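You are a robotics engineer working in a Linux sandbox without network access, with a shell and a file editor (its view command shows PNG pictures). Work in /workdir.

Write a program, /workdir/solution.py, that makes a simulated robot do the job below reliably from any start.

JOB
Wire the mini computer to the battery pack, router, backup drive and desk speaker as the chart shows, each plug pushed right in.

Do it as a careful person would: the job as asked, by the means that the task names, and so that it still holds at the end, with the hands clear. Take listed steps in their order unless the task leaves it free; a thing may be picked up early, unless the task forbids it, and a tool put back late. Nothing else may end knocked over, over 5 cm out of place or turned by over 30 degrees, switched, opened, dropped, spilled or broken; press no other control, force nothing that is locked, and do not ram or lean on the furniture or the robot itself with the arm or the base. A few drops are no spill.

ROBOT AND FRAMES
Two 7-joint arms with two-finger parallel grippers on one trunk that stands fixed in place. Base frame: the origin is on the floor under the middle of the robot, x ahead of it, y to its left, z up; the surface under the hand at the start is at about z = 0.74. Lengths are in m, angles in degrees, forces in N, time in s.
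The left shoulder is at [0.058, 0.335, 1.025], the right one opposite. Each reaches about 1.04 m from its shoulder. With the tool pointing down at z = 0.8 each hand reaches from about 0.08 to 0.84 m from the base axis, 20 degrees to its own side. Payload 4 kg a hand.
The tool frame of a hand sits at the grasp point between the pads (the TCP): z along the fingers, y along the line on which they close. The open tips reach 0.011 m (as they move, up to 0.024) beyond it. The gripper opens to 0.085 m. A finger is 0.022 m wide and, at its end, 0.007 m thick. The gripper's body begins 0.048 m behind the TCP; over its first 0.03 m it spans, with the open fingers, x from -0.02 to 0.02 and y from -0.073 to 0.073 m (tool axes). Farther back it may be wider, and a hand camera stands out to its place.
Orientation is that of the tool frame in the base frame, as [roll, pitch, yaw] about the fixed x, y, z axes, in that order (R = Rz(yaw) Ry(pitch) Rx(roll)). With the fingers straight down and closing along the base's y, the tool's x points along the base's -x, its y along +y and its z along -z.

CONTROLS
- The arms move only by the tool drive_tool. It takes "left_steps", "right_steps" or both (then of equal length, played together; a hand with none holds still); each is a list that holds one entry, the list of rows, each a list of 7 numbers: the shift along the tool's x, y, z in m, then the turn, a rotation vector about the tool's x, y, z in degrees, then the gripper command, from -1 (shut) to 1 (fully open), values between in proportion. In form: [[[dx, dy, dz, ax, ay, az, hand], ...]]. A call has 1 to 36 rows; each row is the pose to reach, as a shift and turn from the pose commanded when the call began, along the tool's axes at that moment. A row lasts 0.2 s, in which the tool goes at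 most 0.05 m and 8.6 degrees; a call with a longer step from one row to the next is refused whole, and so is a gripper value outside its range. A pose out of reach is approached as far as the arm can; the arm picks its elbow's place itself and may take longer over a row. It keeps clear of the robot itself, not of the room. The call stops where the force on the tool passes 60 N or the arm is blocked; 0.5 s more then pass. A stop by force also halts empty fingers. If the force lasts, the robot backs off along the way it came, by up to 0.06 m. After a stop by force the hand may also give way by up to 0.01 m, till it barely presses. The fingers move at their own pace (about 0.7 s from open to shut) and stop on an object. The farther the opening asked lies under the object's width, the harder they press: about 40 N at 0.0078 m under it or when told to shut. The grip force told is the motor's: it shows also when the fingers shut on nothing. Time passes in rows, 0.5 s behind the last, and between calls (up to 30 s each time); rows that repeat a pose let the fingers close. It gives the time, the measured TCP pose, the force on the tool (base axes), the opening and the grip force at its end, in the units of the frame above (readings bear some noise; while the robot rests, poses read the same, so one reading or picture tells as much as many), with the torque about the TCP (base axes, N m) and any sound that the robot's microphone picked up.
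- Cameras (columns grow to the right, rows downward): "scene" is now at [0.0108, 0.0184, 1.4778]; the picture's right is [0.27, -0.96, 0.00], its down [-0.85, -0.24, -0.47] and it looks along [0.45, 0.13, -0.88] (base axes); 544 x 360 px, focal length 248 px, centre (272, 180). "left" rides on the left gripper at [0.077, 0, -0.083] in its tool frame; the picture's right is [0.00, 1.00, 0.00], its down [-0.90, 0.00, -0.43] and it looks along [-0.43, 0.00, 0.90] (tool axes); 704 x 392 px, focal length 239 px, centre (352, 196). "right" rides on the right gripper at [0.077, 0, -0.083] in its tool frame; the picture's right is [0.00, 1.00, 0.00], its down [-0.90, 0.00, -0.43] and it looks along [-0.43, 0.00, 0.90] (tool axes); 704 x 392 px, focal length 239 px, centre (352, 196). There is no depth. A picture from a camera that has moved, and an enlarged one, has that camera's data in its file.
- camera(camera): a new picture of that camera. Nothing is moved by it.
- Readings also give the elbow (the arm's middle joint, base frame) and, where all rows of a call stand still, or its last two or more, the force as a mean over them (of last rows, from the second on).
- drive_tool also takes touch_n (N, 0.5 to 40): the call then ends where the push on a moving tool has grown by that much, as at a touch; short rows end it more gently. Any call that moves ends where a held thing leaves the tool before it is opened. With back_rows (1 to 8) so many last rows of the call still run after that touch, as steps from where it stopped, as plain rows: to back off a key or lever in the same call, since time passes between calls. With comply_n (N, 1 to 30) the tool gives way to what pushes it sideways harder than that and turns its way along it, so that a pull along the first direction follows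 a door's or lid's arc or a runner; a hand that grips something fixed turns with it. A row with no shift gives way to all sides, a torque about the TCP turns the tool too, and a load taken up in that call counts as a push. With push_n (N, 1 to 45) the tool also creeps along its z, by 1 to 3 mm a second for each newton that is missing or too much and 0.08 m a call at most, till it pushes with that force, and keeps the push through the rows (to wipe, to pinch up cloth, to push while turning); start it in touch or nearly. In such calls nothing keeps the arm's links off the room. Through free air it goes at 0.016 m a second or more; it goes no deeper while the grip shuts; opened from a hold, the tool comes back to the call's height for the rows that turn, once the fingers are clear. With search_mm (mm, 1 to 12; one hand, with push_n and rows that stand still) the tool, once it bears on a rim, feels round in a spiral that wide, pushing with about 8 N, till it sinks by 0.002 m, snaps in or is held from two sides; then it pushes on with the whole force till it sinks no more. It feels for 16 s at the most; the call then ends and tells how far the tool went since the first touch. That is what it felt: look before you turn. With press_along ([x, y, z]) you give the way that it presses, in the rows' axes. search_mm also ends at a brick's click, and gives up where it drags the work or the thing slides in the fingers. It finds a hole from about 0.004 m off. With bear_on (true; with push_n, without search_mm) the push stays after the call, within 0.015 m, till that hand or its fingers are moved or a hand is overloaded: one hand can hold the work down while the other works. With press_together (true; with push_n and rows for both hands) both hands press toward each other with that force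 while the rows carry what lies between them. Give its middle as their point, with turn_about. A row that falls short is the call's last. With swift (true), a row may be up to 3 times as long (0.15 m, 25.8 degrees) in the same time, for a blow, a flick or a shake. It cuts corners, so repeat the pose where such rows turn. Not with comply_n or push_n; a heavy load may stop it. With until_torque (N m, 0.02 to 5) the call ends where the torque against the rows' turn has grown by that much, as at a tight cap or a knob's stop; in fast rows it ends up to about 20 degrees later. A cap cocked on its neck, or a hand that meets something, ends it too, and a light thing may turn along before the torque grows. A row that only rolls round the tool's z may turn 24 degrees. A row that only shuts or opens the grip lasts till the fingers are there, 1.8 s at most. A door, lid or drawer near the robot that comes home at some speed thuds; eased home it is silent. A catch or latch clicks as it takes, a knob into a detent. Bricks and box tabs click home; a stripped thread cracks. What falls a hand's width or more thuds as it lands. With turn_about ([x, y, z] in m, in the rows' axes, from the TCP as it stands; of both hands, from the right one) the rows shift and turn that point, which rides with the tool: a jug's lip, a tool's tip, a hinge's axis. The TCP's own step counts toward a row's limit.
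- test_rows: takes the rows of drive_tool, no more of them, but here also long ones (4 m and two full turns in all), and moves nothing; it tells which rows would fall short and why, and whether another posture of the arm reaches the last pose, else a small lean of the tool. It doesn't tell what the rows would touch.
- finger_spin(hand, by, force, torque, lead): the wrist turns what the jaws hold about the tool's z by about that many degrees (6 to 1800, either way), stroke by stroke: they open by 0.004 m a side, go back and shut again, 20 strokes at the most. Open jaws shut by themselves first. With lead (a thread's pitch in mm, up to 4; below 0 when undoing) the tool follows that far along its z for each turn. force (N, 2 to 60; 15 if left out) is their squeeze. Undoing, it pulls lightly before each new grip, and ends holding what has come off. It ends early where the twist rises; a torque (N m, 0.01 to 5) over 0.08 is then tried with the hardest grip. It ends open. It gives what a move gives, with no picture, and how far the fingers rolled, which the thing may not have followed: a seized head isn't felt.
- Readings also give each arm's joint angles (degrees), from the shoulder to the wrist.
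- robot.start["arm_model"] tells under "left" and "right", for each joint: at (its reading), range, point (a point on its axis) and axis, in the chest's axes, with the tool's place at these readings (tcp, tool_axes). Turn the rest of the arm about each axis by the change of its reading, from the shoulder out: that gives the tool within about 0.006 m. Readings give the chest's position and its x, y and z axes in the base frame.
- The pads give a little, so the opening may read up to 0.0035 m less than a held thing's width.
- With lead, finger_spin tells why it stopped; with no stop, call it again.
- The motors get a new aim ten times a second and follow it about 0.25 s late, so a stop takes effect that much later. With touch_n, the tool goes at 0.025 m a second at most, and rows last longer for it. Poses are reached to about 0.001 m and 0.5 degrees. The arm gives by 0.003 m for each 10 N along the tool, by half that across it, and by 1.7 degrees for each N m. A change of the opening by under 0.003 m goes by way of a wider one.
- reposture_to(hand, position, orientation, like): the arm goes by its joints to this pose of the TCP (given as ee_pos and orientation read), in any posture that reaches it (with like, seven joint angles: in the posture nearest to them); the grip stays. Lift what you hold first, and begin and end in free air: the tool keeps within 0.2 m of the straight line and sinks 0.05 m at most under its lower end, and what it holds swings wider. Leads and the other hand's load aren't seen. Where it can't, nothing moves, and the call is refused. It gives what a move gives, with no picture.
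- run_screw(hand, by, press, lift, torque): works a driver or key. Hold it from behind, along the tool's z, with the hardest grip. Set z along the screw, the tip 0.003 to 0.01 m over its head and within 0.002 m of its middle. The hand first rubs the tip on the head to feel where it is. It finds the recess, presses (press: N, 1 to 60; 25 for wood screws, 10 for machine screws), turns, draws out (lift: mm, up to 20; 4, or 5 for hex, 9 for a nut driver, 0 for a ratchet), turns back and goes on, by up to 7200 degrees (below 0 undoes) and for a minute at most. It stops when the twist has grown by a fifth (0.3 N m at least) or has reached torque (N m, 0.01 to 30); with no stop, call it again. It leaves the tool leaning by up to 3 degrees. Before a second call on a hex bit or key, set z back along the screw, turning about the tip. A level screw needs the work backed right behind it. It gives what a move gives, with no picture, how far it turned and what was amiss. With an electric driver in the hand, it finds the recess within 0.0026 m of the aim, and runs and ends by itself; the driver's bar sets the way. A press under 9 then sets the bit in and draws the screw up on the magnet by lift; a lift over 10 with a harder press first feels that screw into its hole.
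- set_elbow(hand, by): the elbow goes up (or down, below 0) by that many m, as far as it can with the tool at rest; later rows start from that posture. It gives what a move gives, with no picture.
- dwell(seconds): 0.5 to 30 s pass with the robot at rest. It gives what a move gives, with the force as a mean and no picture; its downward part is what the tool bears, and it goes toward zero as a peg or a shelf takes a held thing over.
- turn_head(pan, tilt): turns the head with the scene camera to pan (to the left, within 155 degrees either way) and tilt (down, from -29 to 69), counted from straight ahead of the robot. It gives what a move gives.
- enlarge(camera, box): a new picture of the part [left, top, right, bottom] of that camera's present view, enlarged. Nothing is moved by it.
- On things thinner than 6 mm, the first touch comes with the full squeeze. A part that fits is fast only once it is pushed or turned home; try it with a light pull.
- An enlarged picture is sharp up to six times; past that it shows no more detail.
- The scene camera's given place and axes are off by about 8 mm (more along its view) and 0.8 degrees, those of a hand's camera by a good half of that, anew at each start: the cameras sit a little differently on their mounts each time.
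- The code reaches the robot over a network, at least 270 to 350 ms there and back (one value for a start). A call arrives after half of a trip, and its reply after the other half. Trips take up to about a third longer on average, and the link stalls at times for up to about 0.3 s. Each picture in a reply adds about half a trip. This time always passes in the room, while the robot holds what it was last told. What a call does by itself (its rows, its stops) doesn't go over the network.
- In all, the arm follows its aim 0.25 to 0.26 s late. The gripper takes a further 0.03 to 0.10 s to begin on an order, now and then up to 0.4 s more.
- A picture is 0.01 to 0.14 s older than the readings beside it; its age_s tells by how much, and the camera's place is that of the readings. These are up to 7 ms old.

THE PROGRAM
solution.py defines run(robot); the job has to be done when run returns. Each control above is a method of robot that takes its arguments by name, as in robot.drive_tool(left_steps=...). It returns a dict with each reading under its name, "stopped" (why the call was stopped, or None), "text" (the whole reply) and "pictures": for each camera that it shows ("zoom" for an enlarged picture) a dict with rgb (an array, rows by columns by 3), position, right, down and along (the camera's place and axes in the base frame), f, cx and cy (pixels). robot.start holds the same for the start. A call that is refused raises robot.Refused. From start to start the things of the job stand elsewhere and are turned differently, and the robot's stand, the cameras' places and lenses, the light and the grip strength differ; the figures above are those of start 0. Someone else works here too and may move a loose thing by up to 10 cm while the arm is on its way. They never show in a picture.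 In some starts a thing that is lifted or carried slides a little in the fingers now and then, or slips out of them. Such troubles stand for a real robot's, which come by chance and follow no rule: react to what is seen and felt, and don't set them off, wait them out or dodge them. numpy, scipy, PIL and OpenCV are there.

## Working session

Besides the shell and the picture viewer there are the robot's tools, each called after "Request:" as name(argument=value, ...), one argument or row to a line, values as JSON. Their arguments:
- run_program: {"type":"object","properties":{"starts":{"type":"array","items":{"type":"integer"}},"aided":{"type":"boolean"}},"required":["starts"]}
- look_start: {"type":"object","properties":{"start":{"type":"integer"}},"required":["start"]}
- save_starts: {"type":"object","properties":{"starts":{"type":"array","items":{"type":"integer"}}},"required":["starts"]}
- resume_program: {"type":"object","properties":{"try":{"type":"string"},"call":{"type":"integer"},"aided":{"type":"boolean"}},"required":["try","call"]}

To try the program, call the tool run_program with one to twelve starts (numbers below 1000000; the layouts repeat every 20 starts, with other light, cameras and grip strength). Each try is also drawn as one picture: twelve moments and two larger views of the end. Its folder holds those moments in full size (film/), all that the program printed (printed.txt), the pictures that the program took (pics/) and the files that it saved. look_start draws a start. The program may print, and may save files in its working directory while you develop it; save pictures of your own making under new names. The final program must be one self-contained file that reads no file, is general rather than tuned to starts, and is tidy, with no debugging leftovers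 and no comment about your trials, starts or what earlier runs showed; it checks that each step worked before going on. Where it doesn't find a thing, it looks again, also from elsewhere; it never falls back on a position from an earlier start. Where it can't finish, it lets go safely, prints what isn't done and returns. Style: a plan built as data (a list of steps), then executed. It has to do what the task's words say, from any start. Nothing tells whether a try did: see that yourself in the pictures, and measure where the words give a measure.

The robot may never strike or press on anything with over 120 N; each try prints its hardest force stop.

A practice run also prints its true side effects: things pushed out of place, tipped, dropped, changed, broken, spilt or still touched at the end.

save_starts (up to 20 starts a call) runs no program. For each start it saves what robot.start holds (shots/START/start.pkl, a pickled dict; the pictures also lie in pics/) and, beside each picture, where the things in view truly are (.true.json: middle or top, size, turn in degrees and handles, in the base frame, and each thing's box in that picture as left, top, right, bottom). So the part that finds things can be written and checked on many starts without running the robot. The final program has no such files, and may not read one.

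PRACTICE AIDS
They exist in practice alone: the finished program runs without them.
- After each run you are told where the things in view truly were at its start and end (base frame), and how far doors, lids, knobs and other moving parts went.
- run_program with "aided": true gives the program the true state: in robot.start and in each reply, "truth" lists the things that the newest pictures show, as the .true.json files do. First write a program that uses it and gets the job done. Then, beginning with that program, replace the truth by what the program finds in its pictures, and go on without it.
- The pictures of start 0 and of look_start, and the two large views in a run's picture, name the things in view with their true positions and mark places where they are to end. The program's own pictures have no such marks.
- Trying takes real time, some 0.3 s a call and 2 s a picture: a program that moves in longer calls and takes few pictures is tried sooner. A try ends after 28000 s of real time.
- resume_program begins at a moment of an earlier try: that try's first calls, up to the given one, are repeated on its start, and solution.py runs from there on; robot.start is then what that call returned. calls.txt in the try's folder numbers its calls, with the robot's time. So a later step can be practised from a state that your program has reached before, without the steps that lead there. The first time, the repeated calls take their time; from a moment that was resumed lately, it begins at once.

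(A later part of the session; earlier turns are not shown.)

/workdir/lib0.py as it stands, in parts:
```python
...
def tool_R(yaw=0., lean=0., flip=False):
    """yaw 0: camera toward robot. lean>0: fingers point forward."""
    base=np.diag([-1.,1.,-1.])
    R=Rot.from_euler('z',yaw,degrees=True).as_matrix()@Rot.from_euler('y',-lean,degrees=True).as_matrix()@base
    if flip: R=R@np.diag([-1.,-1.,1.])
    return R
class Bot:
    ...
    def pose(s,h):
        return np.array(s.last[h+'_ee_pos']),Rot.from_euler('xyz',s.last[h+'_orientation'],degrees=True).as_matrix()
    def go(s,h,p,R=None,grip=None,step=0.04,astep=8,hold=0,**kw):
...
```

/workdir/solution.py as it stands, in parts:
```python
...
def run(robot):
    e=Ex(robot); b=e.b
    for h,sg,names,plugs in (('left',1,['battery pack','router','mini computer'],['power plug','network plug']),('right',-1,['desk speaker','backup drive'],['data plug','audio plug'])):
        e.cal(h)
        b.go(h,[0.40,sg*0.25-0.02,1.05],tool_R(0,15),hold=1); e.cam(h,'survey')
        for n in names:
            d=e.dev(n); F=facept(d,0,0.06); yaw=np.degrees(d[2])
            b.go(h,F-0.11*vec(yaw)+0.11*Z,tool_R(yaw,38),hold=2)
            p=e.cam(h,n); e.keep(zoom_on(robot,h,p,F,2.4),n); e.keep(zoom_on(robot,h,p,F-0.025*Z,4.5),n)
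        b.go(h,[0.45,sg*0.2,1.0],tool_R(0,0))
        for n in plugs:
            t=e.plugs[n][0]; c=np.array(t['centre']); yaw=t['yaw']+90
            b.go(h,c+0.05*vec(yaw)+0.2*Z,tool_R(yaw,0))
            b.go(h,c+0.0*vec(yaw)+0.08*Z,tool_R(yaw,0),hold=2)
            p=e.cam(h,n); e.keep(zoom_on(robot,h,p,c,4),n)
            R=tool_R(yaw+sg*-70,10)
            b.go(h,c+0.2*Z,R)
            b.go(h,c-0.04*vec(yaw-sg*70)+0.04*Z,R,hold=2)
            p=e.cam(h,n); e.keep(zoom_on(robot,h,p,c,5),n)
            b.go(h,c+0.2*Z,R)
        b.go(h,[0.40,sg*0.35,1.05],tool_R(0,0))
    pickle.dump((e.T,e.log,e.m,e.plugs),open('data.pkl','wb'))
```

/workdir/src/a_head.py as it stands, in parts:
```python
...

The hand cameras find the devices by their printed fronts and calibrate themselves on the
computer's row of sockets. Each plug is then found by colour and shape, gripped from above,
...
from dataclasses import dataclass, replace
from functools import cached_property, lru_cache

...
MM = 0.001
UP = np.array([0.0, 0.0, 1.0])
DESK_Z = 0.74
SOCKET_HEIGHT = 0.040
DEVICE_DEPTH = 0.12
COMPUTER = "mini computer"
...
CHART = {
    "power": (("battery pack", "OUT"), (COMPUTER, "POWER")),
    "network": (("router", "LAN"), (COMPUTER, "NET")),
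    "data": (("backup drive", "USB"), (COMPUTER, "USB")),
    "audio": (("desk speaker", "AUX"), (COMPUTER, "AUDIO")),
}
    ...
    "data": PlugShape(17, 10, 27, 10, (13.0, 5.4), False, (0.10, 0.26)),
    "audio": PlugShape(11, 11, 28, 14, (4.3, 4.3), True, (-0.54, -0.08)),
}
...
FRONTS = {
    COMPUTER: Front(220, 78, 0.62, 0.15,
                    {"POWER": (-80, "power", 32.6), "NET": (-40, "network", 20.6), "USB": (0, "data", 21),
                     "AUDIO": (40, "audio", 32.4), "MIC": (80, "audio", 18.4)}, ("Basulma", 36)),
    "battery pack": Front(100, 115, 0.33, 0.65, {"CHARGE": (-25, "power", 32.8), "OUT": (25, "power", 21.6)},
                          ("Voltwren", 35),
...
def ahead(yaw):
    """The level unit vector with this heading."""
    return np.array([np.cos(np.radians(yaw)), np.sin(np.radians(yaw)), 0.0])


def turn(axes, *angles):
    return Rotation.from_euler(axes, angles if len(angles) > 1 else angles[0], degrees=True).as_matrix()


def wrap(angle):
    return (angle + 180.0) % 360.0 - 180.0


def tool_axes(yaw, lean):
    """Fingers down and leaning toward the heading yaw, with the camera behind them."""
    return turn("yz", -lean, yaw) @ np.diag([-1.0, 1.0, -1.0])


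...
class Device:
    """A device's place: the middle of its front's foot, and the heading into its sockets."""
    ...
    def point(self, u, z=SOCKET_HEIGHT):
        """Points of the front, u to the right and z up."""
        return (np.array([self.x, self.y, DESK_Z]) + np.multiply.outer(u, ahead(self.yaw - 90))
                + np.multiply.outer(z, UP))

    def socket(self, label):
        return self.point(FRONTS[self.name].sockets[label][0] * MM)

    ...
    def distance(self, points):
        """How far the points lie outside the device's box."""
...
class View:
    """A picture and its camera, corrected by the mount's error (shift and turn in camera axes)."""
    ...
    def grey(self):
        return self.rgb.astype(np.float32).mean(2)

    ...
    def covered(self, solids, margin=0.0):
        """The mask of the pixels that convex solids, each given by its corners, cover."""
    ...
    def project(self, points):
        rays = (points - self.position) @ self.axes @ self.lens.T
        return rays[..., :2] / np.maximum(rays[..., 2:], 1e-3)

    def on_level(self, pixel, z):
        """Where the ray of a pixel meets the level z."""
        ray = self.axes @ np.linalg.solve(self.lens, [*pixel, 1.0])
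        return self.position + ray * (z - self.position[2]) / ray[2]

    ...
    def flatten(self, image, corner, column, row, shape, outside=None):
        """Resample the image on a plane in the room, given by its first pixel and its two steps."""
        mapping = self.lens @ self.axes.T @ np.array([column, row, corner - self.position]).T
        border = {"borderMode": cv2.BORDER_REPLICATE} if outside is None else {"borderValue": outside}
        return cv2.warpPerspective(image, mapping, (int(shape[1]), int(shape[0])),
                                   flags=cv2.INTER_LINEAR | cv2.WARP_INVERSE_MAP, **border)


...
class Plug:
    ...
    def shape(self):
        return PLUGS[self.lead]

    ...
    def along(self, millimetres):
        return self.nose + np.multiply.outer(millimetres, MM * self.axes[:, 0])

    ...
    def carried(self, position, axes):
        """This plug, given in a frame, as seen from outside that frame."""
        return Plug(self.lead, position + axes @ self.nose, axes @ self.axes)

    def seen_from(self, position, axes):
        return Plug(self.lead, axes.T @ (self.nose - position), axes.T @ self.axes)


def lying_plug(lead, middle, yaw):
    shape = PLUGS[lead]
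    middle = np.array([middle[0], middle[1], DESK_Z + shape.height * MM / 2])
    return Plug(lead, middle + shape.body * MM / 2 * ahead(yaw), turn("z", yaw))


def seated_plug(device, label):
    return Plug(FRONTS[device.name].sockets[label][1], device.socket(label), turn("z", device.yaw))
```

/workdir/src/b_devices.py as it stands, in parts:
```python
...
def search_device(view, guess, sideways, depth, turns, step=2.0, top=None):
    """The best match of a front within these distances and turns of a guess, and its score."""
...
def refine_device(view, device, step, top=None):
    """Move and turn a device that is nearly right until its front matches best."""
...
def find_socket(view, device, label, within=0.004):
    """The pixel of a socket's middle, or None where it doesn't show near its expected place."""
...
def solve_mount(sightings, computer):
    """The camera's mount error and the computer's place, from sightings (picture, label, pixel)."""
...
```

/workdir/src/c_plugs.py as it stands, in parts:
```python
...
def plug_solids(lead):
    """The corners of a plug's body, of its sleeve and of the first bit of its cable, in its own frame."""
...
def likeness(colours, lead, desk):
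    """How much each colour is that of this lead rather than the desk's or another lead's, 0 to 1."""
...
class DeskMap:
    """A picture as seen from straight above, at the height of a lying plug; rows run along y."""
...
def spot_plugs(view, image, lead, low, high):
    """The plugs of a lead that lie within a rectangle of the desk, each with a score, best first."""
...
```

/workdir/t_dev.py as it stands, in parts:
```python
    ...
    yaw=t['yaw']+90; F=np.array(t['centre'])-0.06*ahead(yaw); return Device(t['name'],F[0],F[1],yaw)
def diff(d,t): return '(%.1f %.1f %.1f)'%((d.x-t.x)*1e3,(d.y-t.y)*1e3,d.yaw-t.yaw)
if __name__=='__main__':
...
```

View /workdir/v/b.png

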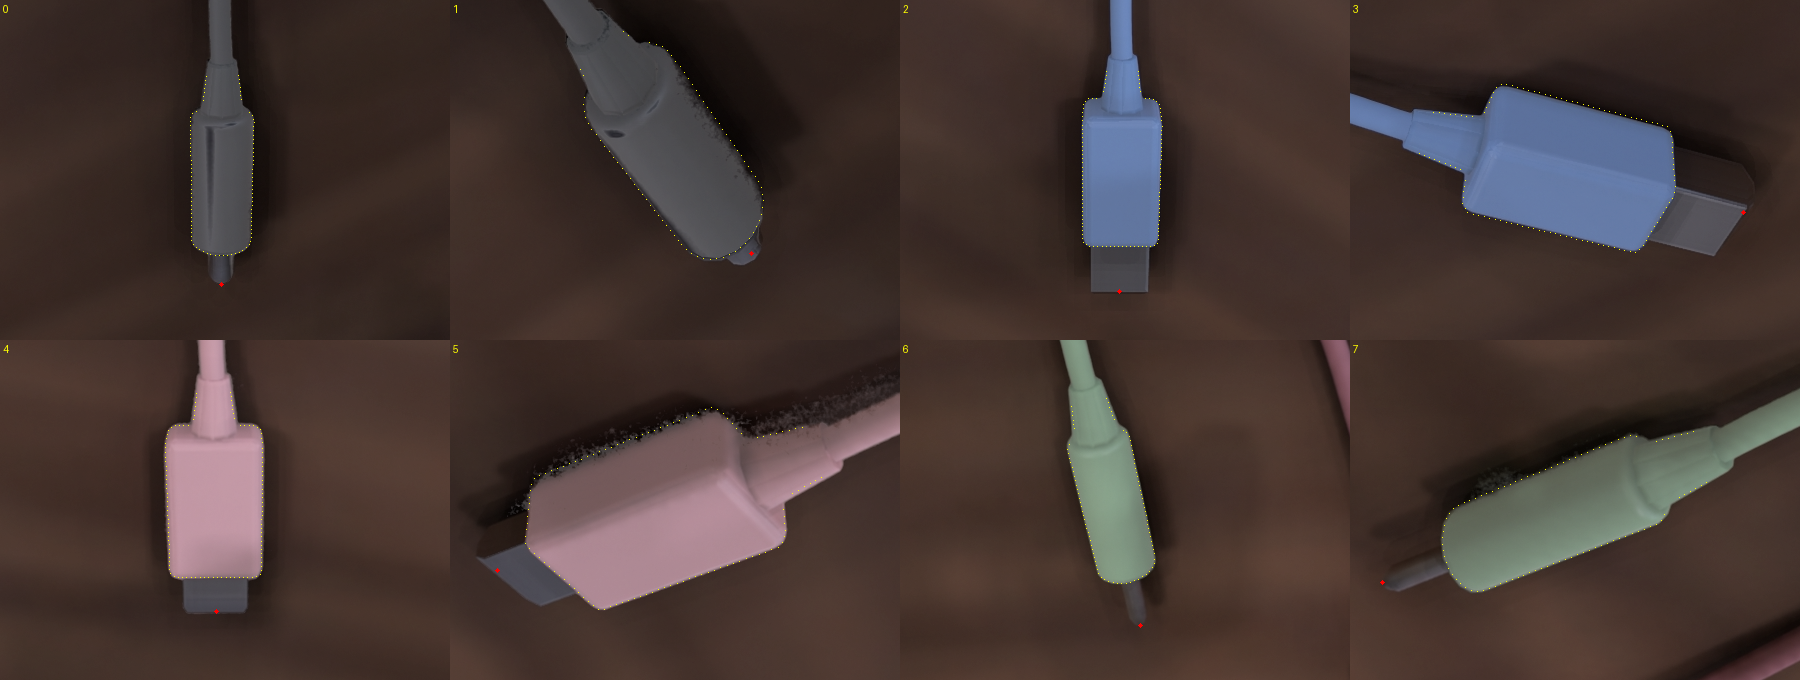

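```bash
cd /workdir; sed -i 's/PlugShape(11, 11, 28, 14/PlugShape(11, 11, 29, 13/' src/a_head.py; cat > ex5.py <<'E'
def run(robot):
    b=Bot(robot); h='right'
    def test(p,R,g=0):
        p0,R0=b.pose(h); row=[*map(float,R0.T@(np.array(p)-p0)),*map(float,Rot.from_matrix(R0.T@R).as_rotvec(degrees=True)),g]
        r=robot.test_rows(right_steps=[[row]]); print(p,[k for k in r], r['text'])
    b.go(h,[0.45,-0.2,0.9],tool_R(0,15),hold=1)
    test([0.45,-0.2,0.78],tool_R(0,15)); test([0.32,-0.33,0.77],tool_R(0,15)); test([0.45,-0.2,0.78],tool_R(120,15)); test([0.45,-0.2,0.78],tool_R(-120,15)); test([0.6,0.3,0.78],tool_R(0,15))
    for k in range(2):
        r=robot.camera(camera=h); p=r['pictures'][h]; print(list(r), p['position'], p['along'])
    print(b.pose(h)[0]); r=robot.dwell(seconds=3); print(r['text']); p=robot.camera(camera=h)['pictures'][h]; print(p['position'], p['along'])
    rng=np.random.default_rng(0)
    for mode in ('plain','dither','slow'):
        E=[]
        for k in range(8):
            P=np.array([0.5,-0.2,0.83])+rng.uniform(-1,1,3)*[0.06,0.1,0.02]; R=tool_R(rng.uniform(-15,15),15); e=[]
            b.go(h,P,R,hold=1); e.append(b.pose(h)[0]-P)
            for it in range(3):
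                q,Q=b.pose(h); d=Q.T@(P-q); rv=Rot.from_matrix(Q.T@R).as_rotvec(degrees=True)
                if mode=='plain': off=[0,0]
                elif mode=='slow': off=[0]*8
                else: off=[3,3,-2,-2,1,1,0,0]
                rows=[[*map(float,d+o*0.001*np.array([.6,.6,.6])),*map(float,rv),1.] for o in off]
                b.last=robot.drive_tool(right_steps=[rows]); e.append(b.pose(h)[0]-P)
            b.cmd[h]=b.pose(h); E.append(e)
        print(mode,np.sqrt((np.array(E)**2).mean(0))*1e3)
E
cat lib0.py exlib.py ex5.py > solution.py
```

```text
(no output)
```

Request:
run_program(
  starts=[2],
)

```text
start 2: the program ran to its end; ended at 195 s after 106 calls; force stops 0; side effects: none; picture: runs/006_start2/film.png
truly, at the start (base frame, m): power lead middle [0.49, 0.245, 0.742]; power plug middle [0.596, 0.321, 0.746], turned -72.0 degrees; power plug middle [0.621, 0.245, 0.746], turned -72.0 degrees; network lead middle [0.447, 0.046, 0.743]; network plug middle [0.572, 0.087, 0.746], turned -89.0 degrees; network plug middle [0.573, 0.007, 0.746], turned -89.0 degrees; data lead middle [0.418, 0.009, 0.742]; data plug middle [0.542, 0.048, 0.745], turned -90.0 degrees; data plug middle [0.541, -0.032, 0.745], turned -90.0 degrees; audio lead middle [0.444, -0.195, 0.742]; audio plug middle [0.557, -0.125, 0.745], turned -76.0 degrees; audio plug middle [0.576, -0.202, 0.745], turned -76.0 degrees; backup drive middle [0.733, -0.16, 0.81], turned -83.0 degrees; router middle [0.736, 0.23, 0.805], turned -95.0 degrees; battery pack middle [0.717, 0.377, 0.797], turned -91.0 degrees; desk speaker middle [0.739, -0.296, 0.815], turned -99.0 degrees
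truly, at the end (base frame, m): power lead middle [0.49, 0.245, 0.742]; power plug middle [0.596, 0.321, 0.746], turned -72.0 degrees; power plug middle [0.621, 0.245, 0.746], turned -72.0 degrees; network lead middle [0.447, 0.046, 0.743]; network plug middle [0.572, 0.087, 0.746], turned -89.0 degrees; network plug middle [0.573, 0.007, 0.746], turned -89.0 degrees; data lead middle [0.418, 0.009, 0.742]; data plug middle [0.542, 0.048, 0.745], turned -90.0 degrees; data plug middle [0.541, -0.032, 0.745], turned -90.0 degrees; audio lead middle [0.444, -0.195, 0.742]; audio plug middle [0.557, -0.125, 0.745], turned -76.0 degrees; audio plug middle [0.576, -0.202, 0.745], turned -76.0 degrees; backup drive middle [0.733, -0.16, 0.81], turned -83.0 degrees; desk speaker middle [0.739, -0.296, 0.815], turned -99.0 degrees; mini computer middle [0.747, 0.03, 0.779], turned -90.0 degrees; note pack middle [0.542, -0.5, 0.785], turned -90.0 degrees
[0.45, -0.2, 0.78] ['stopped', 'text', 'every row is in reach', 'pictures'] every row is in reach
[0.32, -0.33, 0.77] ['stopped', 'text', 'right hand would fall short', 'pictures'] right hand would fall short: row 1 (row 1: joint 4 at its end (1 is at the shoulder); short by 0.074 m and 0.0 degrees; no clear posture reaches the last pose from here; it does with the tool turned by [-10.0, 11.0, -3.0] degrees about the base axes)
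[0.45, -0.2, 0.78] ['stopped', 'text', 'right hand would fall short', 'pictures'] right hand would fall short: row 1 (row 1: joint 7 at its end (1 is at the shoulder); short by 0.039 m and 39.0 degrees; another posture of the arm reaches the last pose)
[0.45, -0.2, 0.78] ['stopped', 'text', 'every row is in reach', 'pictures'] every row is in reach
[0.6, 0.3, 0.78] ['stopped', 'text', 'right hand would fall short', 'pictures'] right hand would fall short: row 1 (row 1: the arm would meet the other arm; short by 0.131 m and 0.0 degrees; no clear posture reaches the last pose from here; it does with the tool turned by [29.0, 0.0, 8.0] degrees about the base axes)
['stopped', 'text', 'taken', 'pictures'] [ 0.35 -0.2   0.96] [ 0.65 -0.   -0.76]
['stopped', 'text', 'taken', 'pictures'] [ 0.35 -0.2   0.96] [ 0.65 -0.   -0.76]
[ 0.45 -0.2   0.9 ]
clock: 8.4
left_ee_pos: [0.4627, 0.285, 1.0985]
left_orientation: [-180.0, 0.0, -180.0]
left_force: [0.5, 0.5, 0.2]
left_mean force: [0.0, -0.01, -0.09]
left_ft_torque: [0.02, 0.01, 0.0]
left_gripper_width: 0.0853
left_finger_force: 0.0
left_joint angles: [-28.2, 18.4, -48.6, 81.1, 13.7, 86.5, 160.2]
left_elbow: [0.1695, 0.3973, 1.4247]
right_ee_pos: [0.4498, -0.2001, 0.8998]
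right_orientation: [-179.8, 14.9, -179.9]
right_force: [-0.1, 0.1, 0.1]
right_mean force: [-0.06, 0.06, 0.13]
right_ft_torque: [-0.01, -0.01, 0.0]
right_gripper_width: 0.0853
right_finger_force: 0.0
right_joint angles: [3.2, 18.8, -24.4, 119.3, 27.1, 32.7, 132.9]
right_elbow: [0.1919, -0.3288, 1.4209]
chest position: [0.0, 0.0, 1.0249]
chest axes: [[1.0, 0.0, 0.0], [0.0, 1.0, 0.0], [0.0, 0.0, 1.0]]
head pan, tilt: [0.8, 53.9]
[ 0.35 -0.2   0.96] [ 0.65 -0.   -0.76]
plain [[0.47 0.59 0.65]
 [0.23 0.66 0.54]
 [0.37 0.37 0.56]
 [0.26 0.31 0.44]]
dither [[0.74 0.72 0.68]
 [0.42 0.66 0.66]
 [0.52 0.43 0.48]
 [0.48 0.7  0.6 ]]
slow [[0.56 0.98 0.56]
 [0.48 0.7  0.2 ]
 [0.3  0.47 0.38]
 [0.44 0.36 0.34]]
```

```bash
cd /workdir; grep -v -e '^left_' -e '^chest' -e '^head' runs/006*/printed.txt | cut -c1-500 | head -40
```

```text
[0.45, -0.2, 0.78] ['stopped', 'text', 'every row is in reach', 'pictures'] every row is in reach
[0.32, -0.33, 0.77] ['stopped', 'text', 'right hand would fall short', 'pictures'] right hand would fall short: row 1 (row 1: joint 4 at its end (1 is at the shoulder); short by 0.074 m and 0.0 degrees; no clear posture reaches the last pose from here; it does with the tool turned by [-10.0, 11.0, -3.0] degrees about the base axes)
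[0.45, -0.2, 0.78] ['stopped', 'text', 'right hand would fall short', 'pictures'] right hand would fall short: row 1 (row 1: joint 7 at its end (1 is at the shoulder); short by 0.039 m and 39.0 degrees; another posture of the arm reaches the last pose)
[0.45, -0.2, 0.78] ['stopped', 'text', 'every row is in reach', 'pictures'] every row is in reach
[0.6, 0.3, 0.78] ['stopped', 'text', 'right hand would fall short', 'pictures'] right hand would fall short: row 1 (row 1: the arm would meet the other arm; short by 0.131 m and 0.0 degrees; no clear posture reaches the last pose from here; it does with the tool turned by [29.0, 0.0, 8.0] degrees about the base axes)
['stopped', 'text', 'taken', 'pictures'] [ 0.35 -0.2   0.96] [ 0.65 -0.   -0.76]
['stopped', 'text', 'taken', 'pictures'] [ 0.35 -0.2   0.96] [ 0.65 -0.   -0.76]
[ 0.45 -0.2   0.9 ]
clock: 8.4
right_ee_pos: [0.4498, -0.2001, 0.8998]
right_orientation: [-179.8, 14.9, -179.9]
right_force: [-0.1, 0.1, 0.1]
right_mean force: [-0.06, 0.06, 0.13]
right_ft_torque: [-0.01, -0.01, 0.0]
right_gripper_width: 0.0853
right_finger_force: 0.0
right_joint angles: [3.2, 18.8, -24.4, 119.3, 27.1, 32.7, 132.9]
right_elbow: [0.1919, -0.3288, 1.4209]
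[ 0.35 -0.2   0.96] [ 0.65 -0.   -0.76]
plain [[0.47 0.59 0.65]
 [0.23 0.66 0.54]
 [0.37 0.37 0.56]
 [0.26 0.31 0.44]]
dither [[0.74 0.72 0.68]
 [0.42 0.66 0.66]
 [0.52 0.43 0.48]
 [0.48 0.7  0.6 ]]
slow [[0.56 0.98 0.56]
 [0.48 0.7  0.2 ]
 [0.3  0.47 0.38]
 [0.44 0.36 0.34]]
```

```bash
cd /workdir; cat > src/d_arm.py <<'E'

# ---------------------------------------------------------------- the arms

FULL_OPENING = 0.085
FINGER_WIDTH = 0.022
FINGER_THICKNESS = 0.0075
MOST_ROWS = 36


class Trouble(Exception):
    """A step went wrong; its caller may try it again."""


def finger_reach(opening):
    """How far the finger tips lie beyond the TCP."""
    return np.sqrt(0.0571 ** 2 - (opening / 2 - 0.0049) ** 2) - 0.0328


def hand_boxes(opening):
    """Boxes (low corner, high corner) in the tool frame that enclose a hand; the fingers come first."""
    tip, inner = finger_reach(opening), opening / 2
    one_side = [((-0.011, inner, tip - 0.038), (0.011, inner + FINGER_THICKNESS, tip)),
                ((-0.010, inner, tip - 0.038), (0.010, inner + 0.015, tip - 0.007)),
                ((-0.014, inner, tip - 0.060), (0.014, inner + 0.030, tip - 0.032)),
                ((-0.020, inner / 2, tip - 0.075), (0.020, min(inner + 0.055, 0.073), tip - 0.052))]
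    mirrored = [((low[0], -high[1], low[2]), (high[0], -low[1], high[2])) for low, high in one_side]
    return np.array(one_side + mirrored + [((-0.020, -0.070, -0.090), (0.020, 0.070, -0.048)),
                                           ((-0.040, -0.045, -0.140), (0.040, 0.045, -0.080)),
                                           ((-0.047, -0.047, -0.300), (0.085, 0.047, -0.140)),
                                           ((0.040, -0.025, -0.115), (0.100, 0.025, -0.062))])


def box_corners(box):
    return np.array(list(product(*box.T)))


@lru_cache
def hand_points(opening):
    """Points on the surface of a hand, in the tool frame."""
    clouds = []
    for low, high in hand_boxes(opening):
        grid = np.array(list(product(*(np.linspace(a, b, int((b - a) / 0.014) + 2) for a, b in zip(low, high)))))
        clouds.append(grid[(np.isclose(grid, low) | np.isclose(grid, high)).any(1)])
    return np.vstack(clouds)


@dataclass(frozen=True, eq=False)
class Pose:
    position: np.ndarray
    axes: np.ndarray

    def shifted(self, shift):
        return Pose(self.position + shift, self.axes)

    def raised_to(self, z):
        return self.shifted(max(0.0, z - self.position[2]) * UP)

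    def placed(self, points):
        return self.position + points @ self.axes.T

    def row_to(self, other):
        """The shift and turn from this pose to another, along this one's axes."""
        turned = Rotation.from_matrix(self.axes.T @ other.axes).as_rotvec(degrees=True)
        return np.append(self.axes.T @ (other.position - self.position), turned)

    def toward(self, other, share):
        row = share * self.row_to(other)
        return Pose(self.placed(row[:3]), self.axes @ Rotation.from_rotvec(row[3:], degrees=True).as_matrix())


def between(poses, step, degrees):
    """Poses along the straight lines through these, no farther apart than step and degrees."""
    for start, end in zip(poses, poses[1:]):
        row = start.row_to(end)
        count = int(np.ceil(max(np.linalg.norm(row[:3]) / step, np.linalg.norm(row[3:]) / degrees) - 0.01))
        yield from (start.toward(end, (k + 1) / count) for k in range(count))


class Arm:
    """One arm with its gripper and camera. Both arms share the newest readings."""

    def __init__(self, robot, side, readings):
        self.robot, self.side, self.readings = robot, side, readings
        self.sign = 1 if side == "left" else -1
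        self.opening = FULL_OPENING
        self.mount = np.zeros(6)
        self.heard = ""
        self.first_pose, self.first_picture = self.pose, robot.start["pictures"][side]

    @property
    def pose(self):
        return Pose(np.array(self.readings[f"{self.side}_ee_pos"]), turn("xyz", *self.readings[f"{self.side}_orientation"]))

    @property
    def force(self):
        return np.array(self.readings.get(f"{self.side}_mean force", self.readings[f"{self.side}_force"]))

    @property
    def width(self):
        return self.readings[f"{self.side}_gripper_width"]

    def steps(self, rows):
        command = 2 * self.opening / FULL_OPENING - 1
        return {f"{self.side}_steps": [[[*map(float, row), float(command)] for row in rows]]}

    def drive(self, rows, **options):
        """Play rows; gives why they were stopped, if they were."""
        reply = self.robot.drive_tool(**self.steps(rows), **options)
        self.readings.clear()
        self.readings.update(reply)
        self.heard += " ".join(line for line in reply["text"].splitlines() if line.startswith("heard"))
        return reply["stopped"]

    def reaches(self, poses):
        rows = [self.pose.row_to(pose) for pose in poses]
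        return "every row is in reach" in self.robot.test_rows(**self.steps(rows))["text"]

    def follow(self, poses, step=0.04, degrees=7.5, rest=1):
        """Go through these poses in free air."""
        path = list(between([self.pose, *poses], step, degrees)) or [poses[-1]]
        path += [path[-1]] * rest
        for first in range(0, len(path), MOST_ROWS):
            stopped = self.drive([self.pose.row_to(pose) for pose in path[first:first + MOST_ROWS]])
            if stopped:
                raise Trouble(f"the {self.side} arm was stopped: {stopped}")
        miss = self.pose.row_to(poses[-1])
        if np.linalg.norm(miss[:3]) > 0.012 or np.linalg.norm(miss[3:]) > 5:
            raise Trouble(f"the {self.side} arm fell short of its aim")

    def settle(self, pose, along=None, within=0.4 * MM, tries=3):
        """Work off the last small error; one along the given direction doesn't count."""
        for _ in range(tries):
            miss = pose.position - self.pose.position
            if along is not None:
                miss -= along * (miss @ along)
            if np.linalg.norm(miss) < within:
                break
            self.drive([self.pose.row_to(pose)] * 2)

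    def nudge(self, shift, rows=1, rest=2, **options):
        """Shift the commanded pose, whatever the arm has given under load."""
        row = np.append(self.pose.axes.T @ shift, np.zeros(3))
        return self.drive([row * min(1.0, (k + 1) / rows) for k in range(rows + rest)], **options)

    def grip(self, opening):
        self.opening = opening
        self.drive([np.zeros(6)] * 2)

    def view_of(self, picture):
        fingers = [self.pose.placed(box_corners(box)) for box in hand_boxes(self.width)[:8]]
        return View(picture, self.mount, fingers)

    def look(self, at=None, zoom=1.0):
        """A new picture, enlarged round a point if one is given."""
        if at is None:
            return self.view_of(self.robot.camera(camera=self.side)["pictures"][self.side])
        first = self.first_pose
        pixel = View(self.first_picture, self.mount).project(first.placed((at - self.pose.position) @ self.pose.axes))
        size = np.array(self.first_picture["rgb"].shape[1::-1])
        corner = np.clip(pixel - size / zoom / 2, 0, size - size / zoom)
        box = [float(value) for value in (*corner, *(corner + size / zoom))]
        return self.view_of(self.robot.enlarge(camera=self.side, box=box)["pictures"]["zoom"])

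E
sed -i 's/^from functools import cached_property, lru_cache/from functools import cached_property, lru_cache\nfrom itertools import product/' src/a_head.py
cat > src/e_job.py <<'E'

# ---------------------------------------------------------------- the job

LEAN = 16.0             # the fingers lean toward the tip, so that the hand stays off the device
HOLD_BACK = 16.0        # mm from the front of a plug's body to the middle of the fingers
CARRY_HEIGHT = 0.068    # a carried plug passes over the leads that are already in
STAND_OFF = 0.020       # from the tip to the socket, for the last look


def note(*words):
    pass


def grasp_pose(plug, lean=LEAN):
    """Where the hand takes a lying plug, with the lower corners of its finger tips on the desk."""
    axes = tool_axes(plug.yaw, lean)
    tips = plug.along(-HOLD_BACK)
    tips[2] = DESK_Z + FINGER_WIDTH / 2 * abs(np.sin(np.radians(lean)))
    return Pose(tips - finger_reach(plug.shape.width * MM) * axes[:, 2], axes)


def pose_for(held, plug):
    """The hand's pose that puts a plug held in it at the place of another."""
    axes = plug.axes @ held.axes.T
    return Pose(plug.nose - axes @ held.nose, axes)


class Job:
    def __init__(self, robot):
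        self.robot = robot
        readings = dict(robot.start)
        self.arms = {side: Arm(robot, side, readings) for side in ("left", "right")}
        self.devices = {}
        self.desk_colour = {}
        self.seated = set()

    # ---- getting about

    def clearance(self, poses, opening):
        points = np.vstack([pose.placed(hand_points(round(opening, 3))) for pose in poses])
        points = points[points[:, 2] < DESK_Z + 0.2]
        return min([device.distance(points).min(initial=1.0) for device in self.devices.values()], default=1.0)

    def route(self, start, goal, opening, lowest=DESK_Z + 0.085):
        """A way that goes up, over and down, as low as keeps clear of the devices."""
        wanted = min(0.012, self.clearance([start, goal], opening) - MM)
        for z in np.arange(lowest, DESK_Z + 0.25, 0.04):
            for back in (0.0, 0.05):
                way = [start, *(pose.raised_to(z).shifted([-back, 0, 0]) for pose in (start, goal)), goal]
                if self.clearance(list(between(way, 0.015, 8)) or [goal], opening) >= wanted:
                    return way[1:]
        raise Trouble("there is no clear way for the hand")

    def rest_pose(self, arm):
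        middle = self.devices[COMPUTER].y if self.devices else 0.0
        return Pose(np.array([0.40, middle / 2 + arm.sign * 0.47, 1.05]), tool_axes(0, 0))

    def park(self, arm):
        rest = self.rest_pose(arm)
        if np.linalg.norm(arm.pose.position - rest.position) > 0.03:
            arm.follow(self.route(arm.pose, rest, arm.opening, DESK_Z + 0.2), rest=0)

    def go(self, arm, goal, opening=None):
        """Take an empty hand somewhere, with the other one out of its way."""
        self.park(self.other(arm))
        way = self.route(arm.pose, goal, max(arm.opening, opening or 0))
        arm.opening = opening or arm.opening
        arm.follow(way)

    def other(self, arm):
        return self.arms["right" if arm.side == "left" else "left"]

    def nearer_arm(self, point):
        return self.arms["left" if point[1] > 0.5 * self.devices[COMPUTER].y - 0.01 else "right"]

    # ---- finding the devices

    def survey(self):
        views = []
        for arm in self.arms.values():
            arm.follow([Pose(np.array([0.38, arm.sign * 0.19 - 0.03, 1.0]), tool_axes(0, 35))])
            views.append(arm.look())
        score, computer = max((search_device(view, Device(COMPUTER, 0.6, 0.0, 0.0), 0.3, 0.15, (-6, -3, 0, 3, 6))
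                               for view in views), key=lambda found: found[0])
        note("survey", COMPUTER, score, computer)
        self.devices[COMPUTER] = computer
        for name in FRONTS:
            if name != COMPUTER:
                score, device = max((search_device(view, Device(name, computer.x, computer.y, 0.0), 0.55, 0.05, range(-20, 21, 5))
                                     for view in views), key=lambda found: found[0])
                note("survey", name, score, device)
                self.devices[name] = device

    def calibrate(self, side):
        arm, sightings = self.arms[side], []
        computer = self.devices[COMPUTER]
        for turned, lean, back, up in ((0, 0, 0.06, 0.17), (-30 * arm.sign, 10, 0.10, 0.11),
                                       (0, 28, 0.075, 0.085), (20 * arm.sign, 10, 0.10, 0.11)):
            yaw = computer.yaw + turned
            self.go(arm, Pose(computer.point(0.0) - back * ahead(yaw) + up * UP, tool_axes(yaw, lean)), FULL_OPENING)
            view = arm.look(computer.point(0.0), 1.5)
            _, seen = search_device(view, computer, 0.03, 0.025, [0], 1.5)
            score, seen = refine_device(view, seen, 1.0)
            for label in FRONTS[COMPUTER].sockets:
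                pixel = find_socket(view, seen, label)
                if pixel is not None:
                    sightings.append((view.picture, label, pixel))
        arm.mount, self.devices[COMPUTER], miss = solve_mount(sightings, computer)
        note("calibrated", side, len(sightings), miss, arm.mount * 1e3, self.devices[COMPUTER])

    def locate(self, arm, name):
        """Look closely at a device's front and note its place."""
        device = self.devices[name]
        self.go(arm, Pose(device.point(0.0) - 0.07 * ahead(device.yaw) + 0.095 * UP, tool_axes(device.yaw, 22)), FULL_OPENING)
        view = arm.look(device.point(0.0, 0.045), 2.0 if name == COMPUTER else 2.8)
        _, device = search_device(view, device, 0.03, 0.021, (-6, -3, 0, 3, 6), 1.5, 95)
        for step in (1.0, 0.5):
            score, device = refine_device(view, device, step, 95)
        note("located", name, score, device)
        self.devices[name] = device
        return view

    def aim_at_socket(self, view, name, label, within=0.004):
        """Set a device's place by where a picture shows its socket."""
        device = self.devices[name]
        pixel = find_socket(view, device, label, within)
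        if pixel is None:
            return False
        shift = view.on_level(pixel, DESK_Z + SOCKET_HEIGHT) - device.socket(label)
        note("socket shift", shift * 1e3)
        self.devices[name] = replace(device, x=device.x + shift[0], y=device.y + shift[1])
        return True

    # ---- finding the plugs

    def lead_image(self, arm, view, lead):
        """Where a picture shows the colour of a lead, leaving out fingers, devices and plugs that are in."""
        solids = list(view.fingers)
        for name, device in self.devices.items():
            front = FRONTS[name]
            corners = device.point(np.array([-0.5, 0.5, -0.5, 0.5]) * front.width * MM, np.array([0, 0, 1, 1]) * front.height * MM)
            solids.append(np.vstack([corners, corners + DEVICE_DEPTH * ahead(device.yaw)]))
        for name, label in self.seated:
            plug = seated_plug(self.devices[name], label)
            solids.append(plug.placed(plug_solids(plug.lead)[0]))
        return likeness(view.colours, lead, self.desk_colour[arm.side]) * ~view.covered(solids, 2 * MM)

    def find_loose(self, arm, lead, y):
        computer = self.devices[COMPUTER]
        self.go(arm, Pose(np.array([computer.x - 0.09, y, 0.99]), tool_axes(0, 0)))
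        view = arm.look()
        low, high = np.array([computer.x - 0.3, y - 0.32]), np.array([computer.x + 0.03, y + 0.32])
        patch = DeskMap(view, (computer.x - 0.2, computer.y - 0.35), (computer.x - 0.03, computer.y + 0.35), 3 * MM)
        colours = patch.flatten(view.colours).reshape(-1, 3)
        self.desk_colour[arm.side] = np.median(colours[colours[:, 2] > 1], 0)
        found = spot_plugs(view, self.lead_image(arm, view, lead), lead, low, high)
        note("loose", lead, [(round(s, 2), (p.middle[:2] * 1e3).round(), round(p.yaw)) for s, p in found])
        return [plug for score, plug in found if score > 0.6]

    # ---- handling a plug

    def pick(self, arm, plug):
        opening = plug.shape.width * MM + 0.012
        self.go(arm, grasp_pose(plug).shifted(0.05 * UP), opening)
        view = arm.look(plug.middle, 3.0)
        found = spot_plugs(view, self.lead_image(arm, view, plug.lead), plug.lead, plug.middle - 0.05, plug.middle + 0.05)
        if not found or found[0][0] < 0.6:
            raise Trouble("the plug is no longer where it was seen")
        plug = found[0][1]
        note("close", found[0][0], plug=plug)
        grasp = grasp_pose(plug)
        arm.follow([grasp.shifted(0.03 * UP), grasp.shifted(0.016 * UP)], step=0.015)
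        arm.settle(grasp.shifted(0.016 * UP), UP, 0.7 * MM)
        arm.nudge(-0.02 * UP, rows=10, rest=0, touch_n=3)
        note("touch", (arm.pose.position - grasp.position) * 1e3, arm.force)
        arm.grip(0.0)
        note("gripped", arm.width, arm.force)
        if abs(arm.width - plug.shape.width * MM) > 1.5 * MM:
            raise Trouble("the grip is not on the plug alone")
        pose = arm.pose
        middle = plug.middle - pose.axes[:, 1] * ((plug.middle - pose.position) @ pose.axes[:, 1])
        yaw = np.degrees(np.arctan2(-pose.axes[0, 1], pose.axes[1, 1]))
        return lying_plug(plug.lead, middle, -np.degrees(np.arctan2(pose.axes[0, 1], pose.axes[1, 1]))).seen_from(pose.position, pose.axes)

    def insert(self, arm, held, name, label):
        def see(tag):
            plug = held.carried(arm.pose.position, arm.pose.axes)
            view = arm.look(plug.along(-5), 4.5)
            note(tag, arm.width, plug=plug)
            return view

        def goal(gap):
            seat = seated_plug(self.devices[name], label)
            return pose_for(held, seat).shifted(-(gap + held.shape.tip * MM) * seat.axes[:, 0])

        see("grasped")
        lifted = arm.pose.shifted((CARRY_HEIGHT - 0.006) * UP)
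        over = goal(0.05).shifted((CARRY_HEIGHT - SOCKET_HEIGHT) * UP)
        arm.follow([lifted, *self.route(lifted, over, 0.02, lifted.position[2])], step=0.02, degrees=6)
        see("carried")
        arm.follow([goal(STAND_OFF + 0.008), goal(STAND_OFF)], step=0.012)
        view = see("before")
        if arm.width < 0.005:
            raise Trouble("the plug slipped out")
        if not self.aim_at_socket(view, name, label):
            note("socket not seen")
        way = ahead(self.devices[name].yaw)
        arm.follow([goal(0.007)], step=0.007)
        arm.follow([goal(0.0025)], step=0.005)
        arm.settle(goal(0.0025), way)
        arm.heard, frame, zero = "", turn("z", self.devices[name].yaw), arm.force
        for _ in range(14):
            offset = (arm.pose.position - goal(0).position) @ frame
            force = (arm.force - zero) @ frame
            note("  push", offset * 1e3, force, arm.heard)
            if "snap" in arm.heard or force[0] < -28 or offset[0] > 0.04:
                break
            side = np.clip(force * 0.15 * MM, -MM, MM) * [0, 1, 1] if np.linalg.norm(force) > 2 else np.zeros(3)
            arm.nudge(frame @ (side + [0.0035, 0, 0]), rows=2)
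        see("in")
        snapped = "snap" in arm.heard
        arm.nudge(arm.force * 0.4 * MM)
        arm.grip(held.shape.width * MM + 0.012)
        arm.follow([arm.pose.shifted(-0.05 * arm.pose.axes[:, 2])], step=0.015, rest=0)
        return snapped

    def wire(self, lead):
        for attempt in range(4):
            ends = [end for end in CHART[lead] if end not in self.seated]
            if not ends:
                return
            sockets = sorted(ends, key=lambda end: self.devices[end[0]].socket(end[1])[1])
            y = np.mean([self.devices[name].socket(label)[1] for name, label in CHART[lead]])
            arm = self.nearer_arm([0, y])
            try:
                plugs = sorted(self.find_loose(arm, lead, y)[:len(ends)], key=lambda plug: plug.middle[1])
                if not plugs:
                    raise Trouble("no plug seen")
                plug, (name, label) = min(zip(plugs, sockets), key=lambda pair: np.linalg.norm(pair[0].tip - self.devices[pair[1][0]].socket(pair[1][1])))
                self.aim_at_socket(self.locate(arm, name), name, label)
                held = self.pick(arm, plug)
                if self.insert(arm, held, name, label):
                    self.seated.add((name, label))
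                self.locate(arm, name)
                note("RESULT", name, label, (name, label) in self.seated, plug=seated_plug(self.devices[name], label))
            except Trouble as trouble:
                print("TROUBLE", trouble)
                arm.grip(0.03)
                arm.follow([arm.pose.shifted(0.06 * UP)])

    def finish(self):
        for arm in self.arms.values():
            self.park(arm)
        print("seated", len(self.seated))


PLAN = [("survey",), ("calibrate", "right"), ("calibrate", "left"), *(("wire", lead) for lead in CHART), ("finish",)]


def run(robot):
    job = Job(robot)
    for step, *arguments in PLAN:
        getattr(job, step)(*arguments)
E
cat > src/z_dev.py <<'E'

# ---- development logging (not part of the final program)
import pickle, traceback
np.set_printoptions(precision=1, suppress=True, linewidth=220)
LOG = {"pics": [], "truth": [], "clock": 0, "lines": []}
class Spy:
    def __init__(self, robot):
        self._r = robot; self.start = robot.start; self.Refused = robot.Refused; self.n = 0
    def __getattr__(self, name):
        def call(**kw):
            r = getattr(self._r, name)(**kw); self.n += 1; LOG["n"] = self.n
            LOG["clock"] = r.get("clock", LOG["clock"])
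            if r.get("truth"): LOG["truth"] = r["truth"]
            extra = [l for l in r["text"].split("\n") if l.startswith("heard") and "snap" not in l or ("stopped" in l and "as much as was asked" not in l)]
            if extra: note("!!", *extra)
            return r
        return call
_view_of = Arm.view_of
def view_of(self, picture):
    v = _view_of(self, picture)
    LOG["pics"].append(dict(side=self.side, pic=picture, mount=self.mount.copy(), pos=self.pose.position, axes=self.pose.axes, width=self.width,
                            truth=LOG["truth"], notes=[], devices={k: (d.x, d.y, d.yaw) for k, d in JOB[0].devices.items()}, seated=set(JOB[0].seated),
                            desk=JOB[0].desk_colour.get(self.side), plugs=[], call=LOG["n"], caller=traceback.extract_stack()[-3].name))
    return v
Arm.view_of = view_of
def fmt(w):
    if isinstance(w, Device): return "(%.1f %.1f %.1f)" % (w.x * 1e3, w.y * 1e3, w.yaw)
    if isinstance(w, (float, np.floating)): return "%.3g" % w
    return str(w).replace("np.float64", "").replace("np.float32", "").replace("array", "")
def note(*words, plug=None):
    text = " ".join(fmt(w) for w in words)
    if plug is not None:
        T = [t for t in LOG["truth"] if t["name"] == plug.lead + " plug"]
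        s = plug.shape; c = plug.along((s.tip - s.body - s.sleeve) / 2)
        text += " at %s yaw %.1f pitch %.1f" % (plug.middle * 1e3, plug.yaw, plug.pitch)
        if T:
            t = min(T, key=lambda t: np.linalg.norm(t["centre"] - c))
            text += " TRUE-est %s yaw %.1f tilt %d" % ((t["centre"] - c) @ plug.axes * 1e3, wrap(t["yaw"] + 90 - plug.yaw), t["tilt"])
        if LOG["pics"]: LOG["pics"][-1]["plugs"].append((plug.lead, plug.nose, plug.axes))
    if LOG["pics"]: LOG["pics"][-1]["notes"].append(text)
    LOG["lines"].append("[%d %.0fs p%d] %s" % (LOG.get("n", 0), LOG["clock"], len(LOG["pics"]) - 1, text))
JOB = []
_init = Job.__init__
def init(self, robot):
    JOB.append(self); _init(self, robot)
Job.__init__ = init
_run = run
_print = print
def print(*words):
    note("PRINT", *words); _print(*words)
def run(robot):
    try:
        _run(Spy(robot))
    finally:
        open("log.txt", "w").write("\n".join(LOG["lines"]) + "\n")
        pickle.dump(LOG["pics"], open("data.pkl", "wb"))
E
cat > build.sh <<'E'
#!/bin/bash
cd /workdir; cat src/a_head.py src/b_devices.py src/c_plugs.py src/d_arm.py src/e_job.py > core.py; cat core.py src/z_dev.py > solution.py; python3 -c "import solution"
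E
chmod +x build.sh; ./build.sh
```

```text
(no output)
```

Request:
run_program(
  starts=[1,3],
  aided=true,
)

```text
start 1: the program crashed; ended at 33 s after 8 calls; force stops 0; side effects: none; picture: runs/007_start1/film.png
truly, at the start (base frame, m): power lead middle [0.369, 0.274, 0.742]; power plug middle [0.498, 0.292, 0.746], turned -100.0 degrees; power plug middle [0.485, 0.213, 0.746], turned -100.0 degrees; network lead middle [0.332, 0.088, 0.743]; network plug middle [0.46, 0.121, 0.746], turned -93.0 degrees; network plug middle [0.456, 0.042, 0.746], turned -93.0 degrees; data lead middle [0.393, -0.029, 0.742]; data plug middle [0.523, -0.034, 0.745], turned -110.0 degrees; data plug middle [0.496, -0.109, 0.745], turned -110.0 degrees; audio lead middle [0.382, -0.352, 0.742]; audio plug middle [0.507, -0.309, 0.745], turned -89.0 degrees; audio plug middle [0.509, -0.389, 0.745], turned -89.0 degrees; backup drive middle [0.628, -0.206, 0.81], turned -86.0 degrees; desk speaker middle [0.632, -0.357, 0.815], turned -83.0 degrees; mini computer middle [0.641, -0.029, 0.779], turned -90.0 degrees; wiring chart middle [0.781, -0.02, 1.033], turned -90.0 degrees
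truly, at the end (base frame, m): power lead middle [0.369, 0.274, 0.742]; power plug middle [0.498, 0.292, 0.746], turned -100.0 degrees; power plug middle [0.485, 0.213, 0.746], turned -100.0 degrees; network lead middle [0.332, 0.088, 0.743]; network plug middle [0.46, 0.121, 0.746], turned -93.0 degrees; network plug middle [0.456, 0.042, 0.746], turned -93.0 degrees; data lead middle [0.393, -0.029, 0.742]; data plug middle [0.523, -0.034, 0.745], turned -110.0 degrees; data plug middle [0.496, -0.109, 0.745], turned -110.0 degrees; audio lead middle [0.382, -0.352, 0.742]; audio plug middle [0.507, -0.309, 0.745], turned -89.0 degrees; mini computer middle [0.641, -0.029, 0.779], turned -90.0 degrees; backup drive middle [0.628, -0.206, 0.81], turned -86.0 degrees; wiring chart middle [0.781, -0.02, 1.033], turned -90.0 degrees; router middle [0.634, 0.163, 0.805], turned -87.0 degrees; desk speaker middle [0.632, -0.357, 0.815], turned -83.0 degrees
Traceback (most recent call last):
  File "solution.py", line 1035, in run
    _run(Spy(robot))
    ~~~~^^^^^^^^^^^^
  File "solution.py", line 982, in run
    getattr(job, step)(*arguments)
    ~~~~~~~~~~~~~~~~~~^^^^^^^^^^^^
  File "solution.py", line 819, in calibrate
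    self.go(arm, Pose(computer.point(0.0) - back * ahead(yaw) + up * UP, tool_axes(yaw, lean)), FULL_OPENING)
    ~~~~~~~^^^^^^^^^^^^^^^^^^^^^^^^^^^^^^^^^^^^^^^^^^^^^^^^^^^^^^^^^^^^^^^^^^^^^^^^^^^^^^^^^^^^^^^^^^^^^^^^^^
  File "solution.py", line 787, in go
    arm.follow(way)
    ~~~~~~~~~~^^^^^
  File "solution.py", line 684, in follow
    raise Trouble(f"the {self.side} arm fell short of its aim")
<run_path>.Trouble: the right arm fell short of its aim

start 3: the program crashed; ended at 47 s after 15 calls; force stops 0; side effects: none; picture: runs/007_start3/film.png
truly, at the start (base frame, m): power lead middle [0.294, 0.109, 0.742]; power plug middle [0.413, 0.161, 0.746], turned -84.0 degrees; power plug middle [0.421, 0.081, 0.746], turned -84.0 degrees; network lead middle [0.336, -0.095, 0.743]; network plug middle [0.454, -0.036, 0.746], turned -81.0 degrees; network plug middle [0.466, -0.115, 0.746], turned -81.0 degrees; data lead middle [0.294, -0.218, 0.742]; data plug middle [0.418, -0.179, 0.745], turned -91.0 degrees; data plug middle [0.417, -0.259, 0.745], turned -91.0 degrees; audio lead middle [0.322, -0.463, 0.742]; audio plug middle [0.441, -0.405, 0.745], turned -82.0 degrees; audio plug middle [0.453, -0.485, 0.745], turned -82.0 degrees; desk speaker middle [0.59, -0.419, 0.815], turned -88.0 degrees; backup drive middle [0.586, -0.301, 0.81], turned -102.0 degrees; router middle [0.577, 0.078, 0.805], turned -89.0 degrees; desk calendar middle [0.537, -0.695, 0.85], turned -90.0 degrees
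truly, at the end (base frame, m): power lead middle [0.294, 0.109, 0.742]; power plug middle [0.413, 0.161, 0.746], turned -84.0 degrees; power plug middle [0.421, 0.081, 0.746], turned -84.0 degrees; network lead middle [0.336, -0.095, 0.743]; network plug middle [0.454, -0.036, 0.746], turned -81.0 degrees; network plug middle [0.466, -0.115, 0.746], turned -81.0 degrees; data lead middle [0.294, -0.218, 0.742]; data plug middle [0.418, -0.179, 0.745], turned -91.0 degrees; data plug middle [0.417, -0.259, 0.745], turned -91.0 degrees; audio lead middle [0.322, -0.463, 0.742]; audio plug middle [0.441, -0.405, 0.745], turned -82.0 degrees; audio plug middle [0.453, -0.485, 0.745], turned -82.0 degrees; router middle [0.577, 0.078, 0.805], turned -89.0 degrees; mini computer middle [0.577, -0.112, 0.779], turned -88.0 degrees; battery pack middle [0.571, 0.221, 0.797], turned -85.0 degrees; note pack middle [0.392, -0.65, 0.785], turned -90.0 degrees
Traceback (most recent call last):
  File "solution.py", line 1035, in run
    _run(Spy(robot))
    ~~~~^^^^^^^^^^^^
  File "solution.py", line 982, in run
    getattr(job, step)(*arguments)
    ~~~~~~~~~~~~~~~~~~^^^^^^^^^^^^
  File "solution.py", line 819, in calibrate
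    self.go(arm, Pose(computer.point(0.0) - back * ahead(yaw) + up * UP, tool_axes(yaw, lean)), FULL_OPENING)
    ~~~~~~~^^^^^^^^^^^^^^^^^^^^^^^^^^^^^^^^^^^^^^^^^^^^^^^^^^^^^^^^^^^^^^^^^^^^^^^^^^^^^^^^^^^^^^^^^^^^^^^^^^
  File "solution.py", line 787, in go
    arm.follow(way)
    ~~~~~~~~~~^^^^^
  File "solution.py", line 684, in follow
    raise Trouble(f"the {self.side} arm fell short of its aim")
<run_path>.Trouble: the left arm fell short of its aim
```

```bash
cd /workdir; cut -c1-200 runs/007_start1/log.txt | head -150
```

```text
[4 6s p1] survey mini computer 0.784 (582.0 -32.0 0.0)
[4 6s p1] survey battery pack 0.884 (577.0 312.0 0.0)
[4 6s p1] survey router 0.737 (575.2 160.1 5.0)
[4 6s p1] survey backup drive 0.749 (570.3 -218.9 10.0)
[4 6s p1] survey desk speaker 0.821 (569.0 -354.4 5.0)
```

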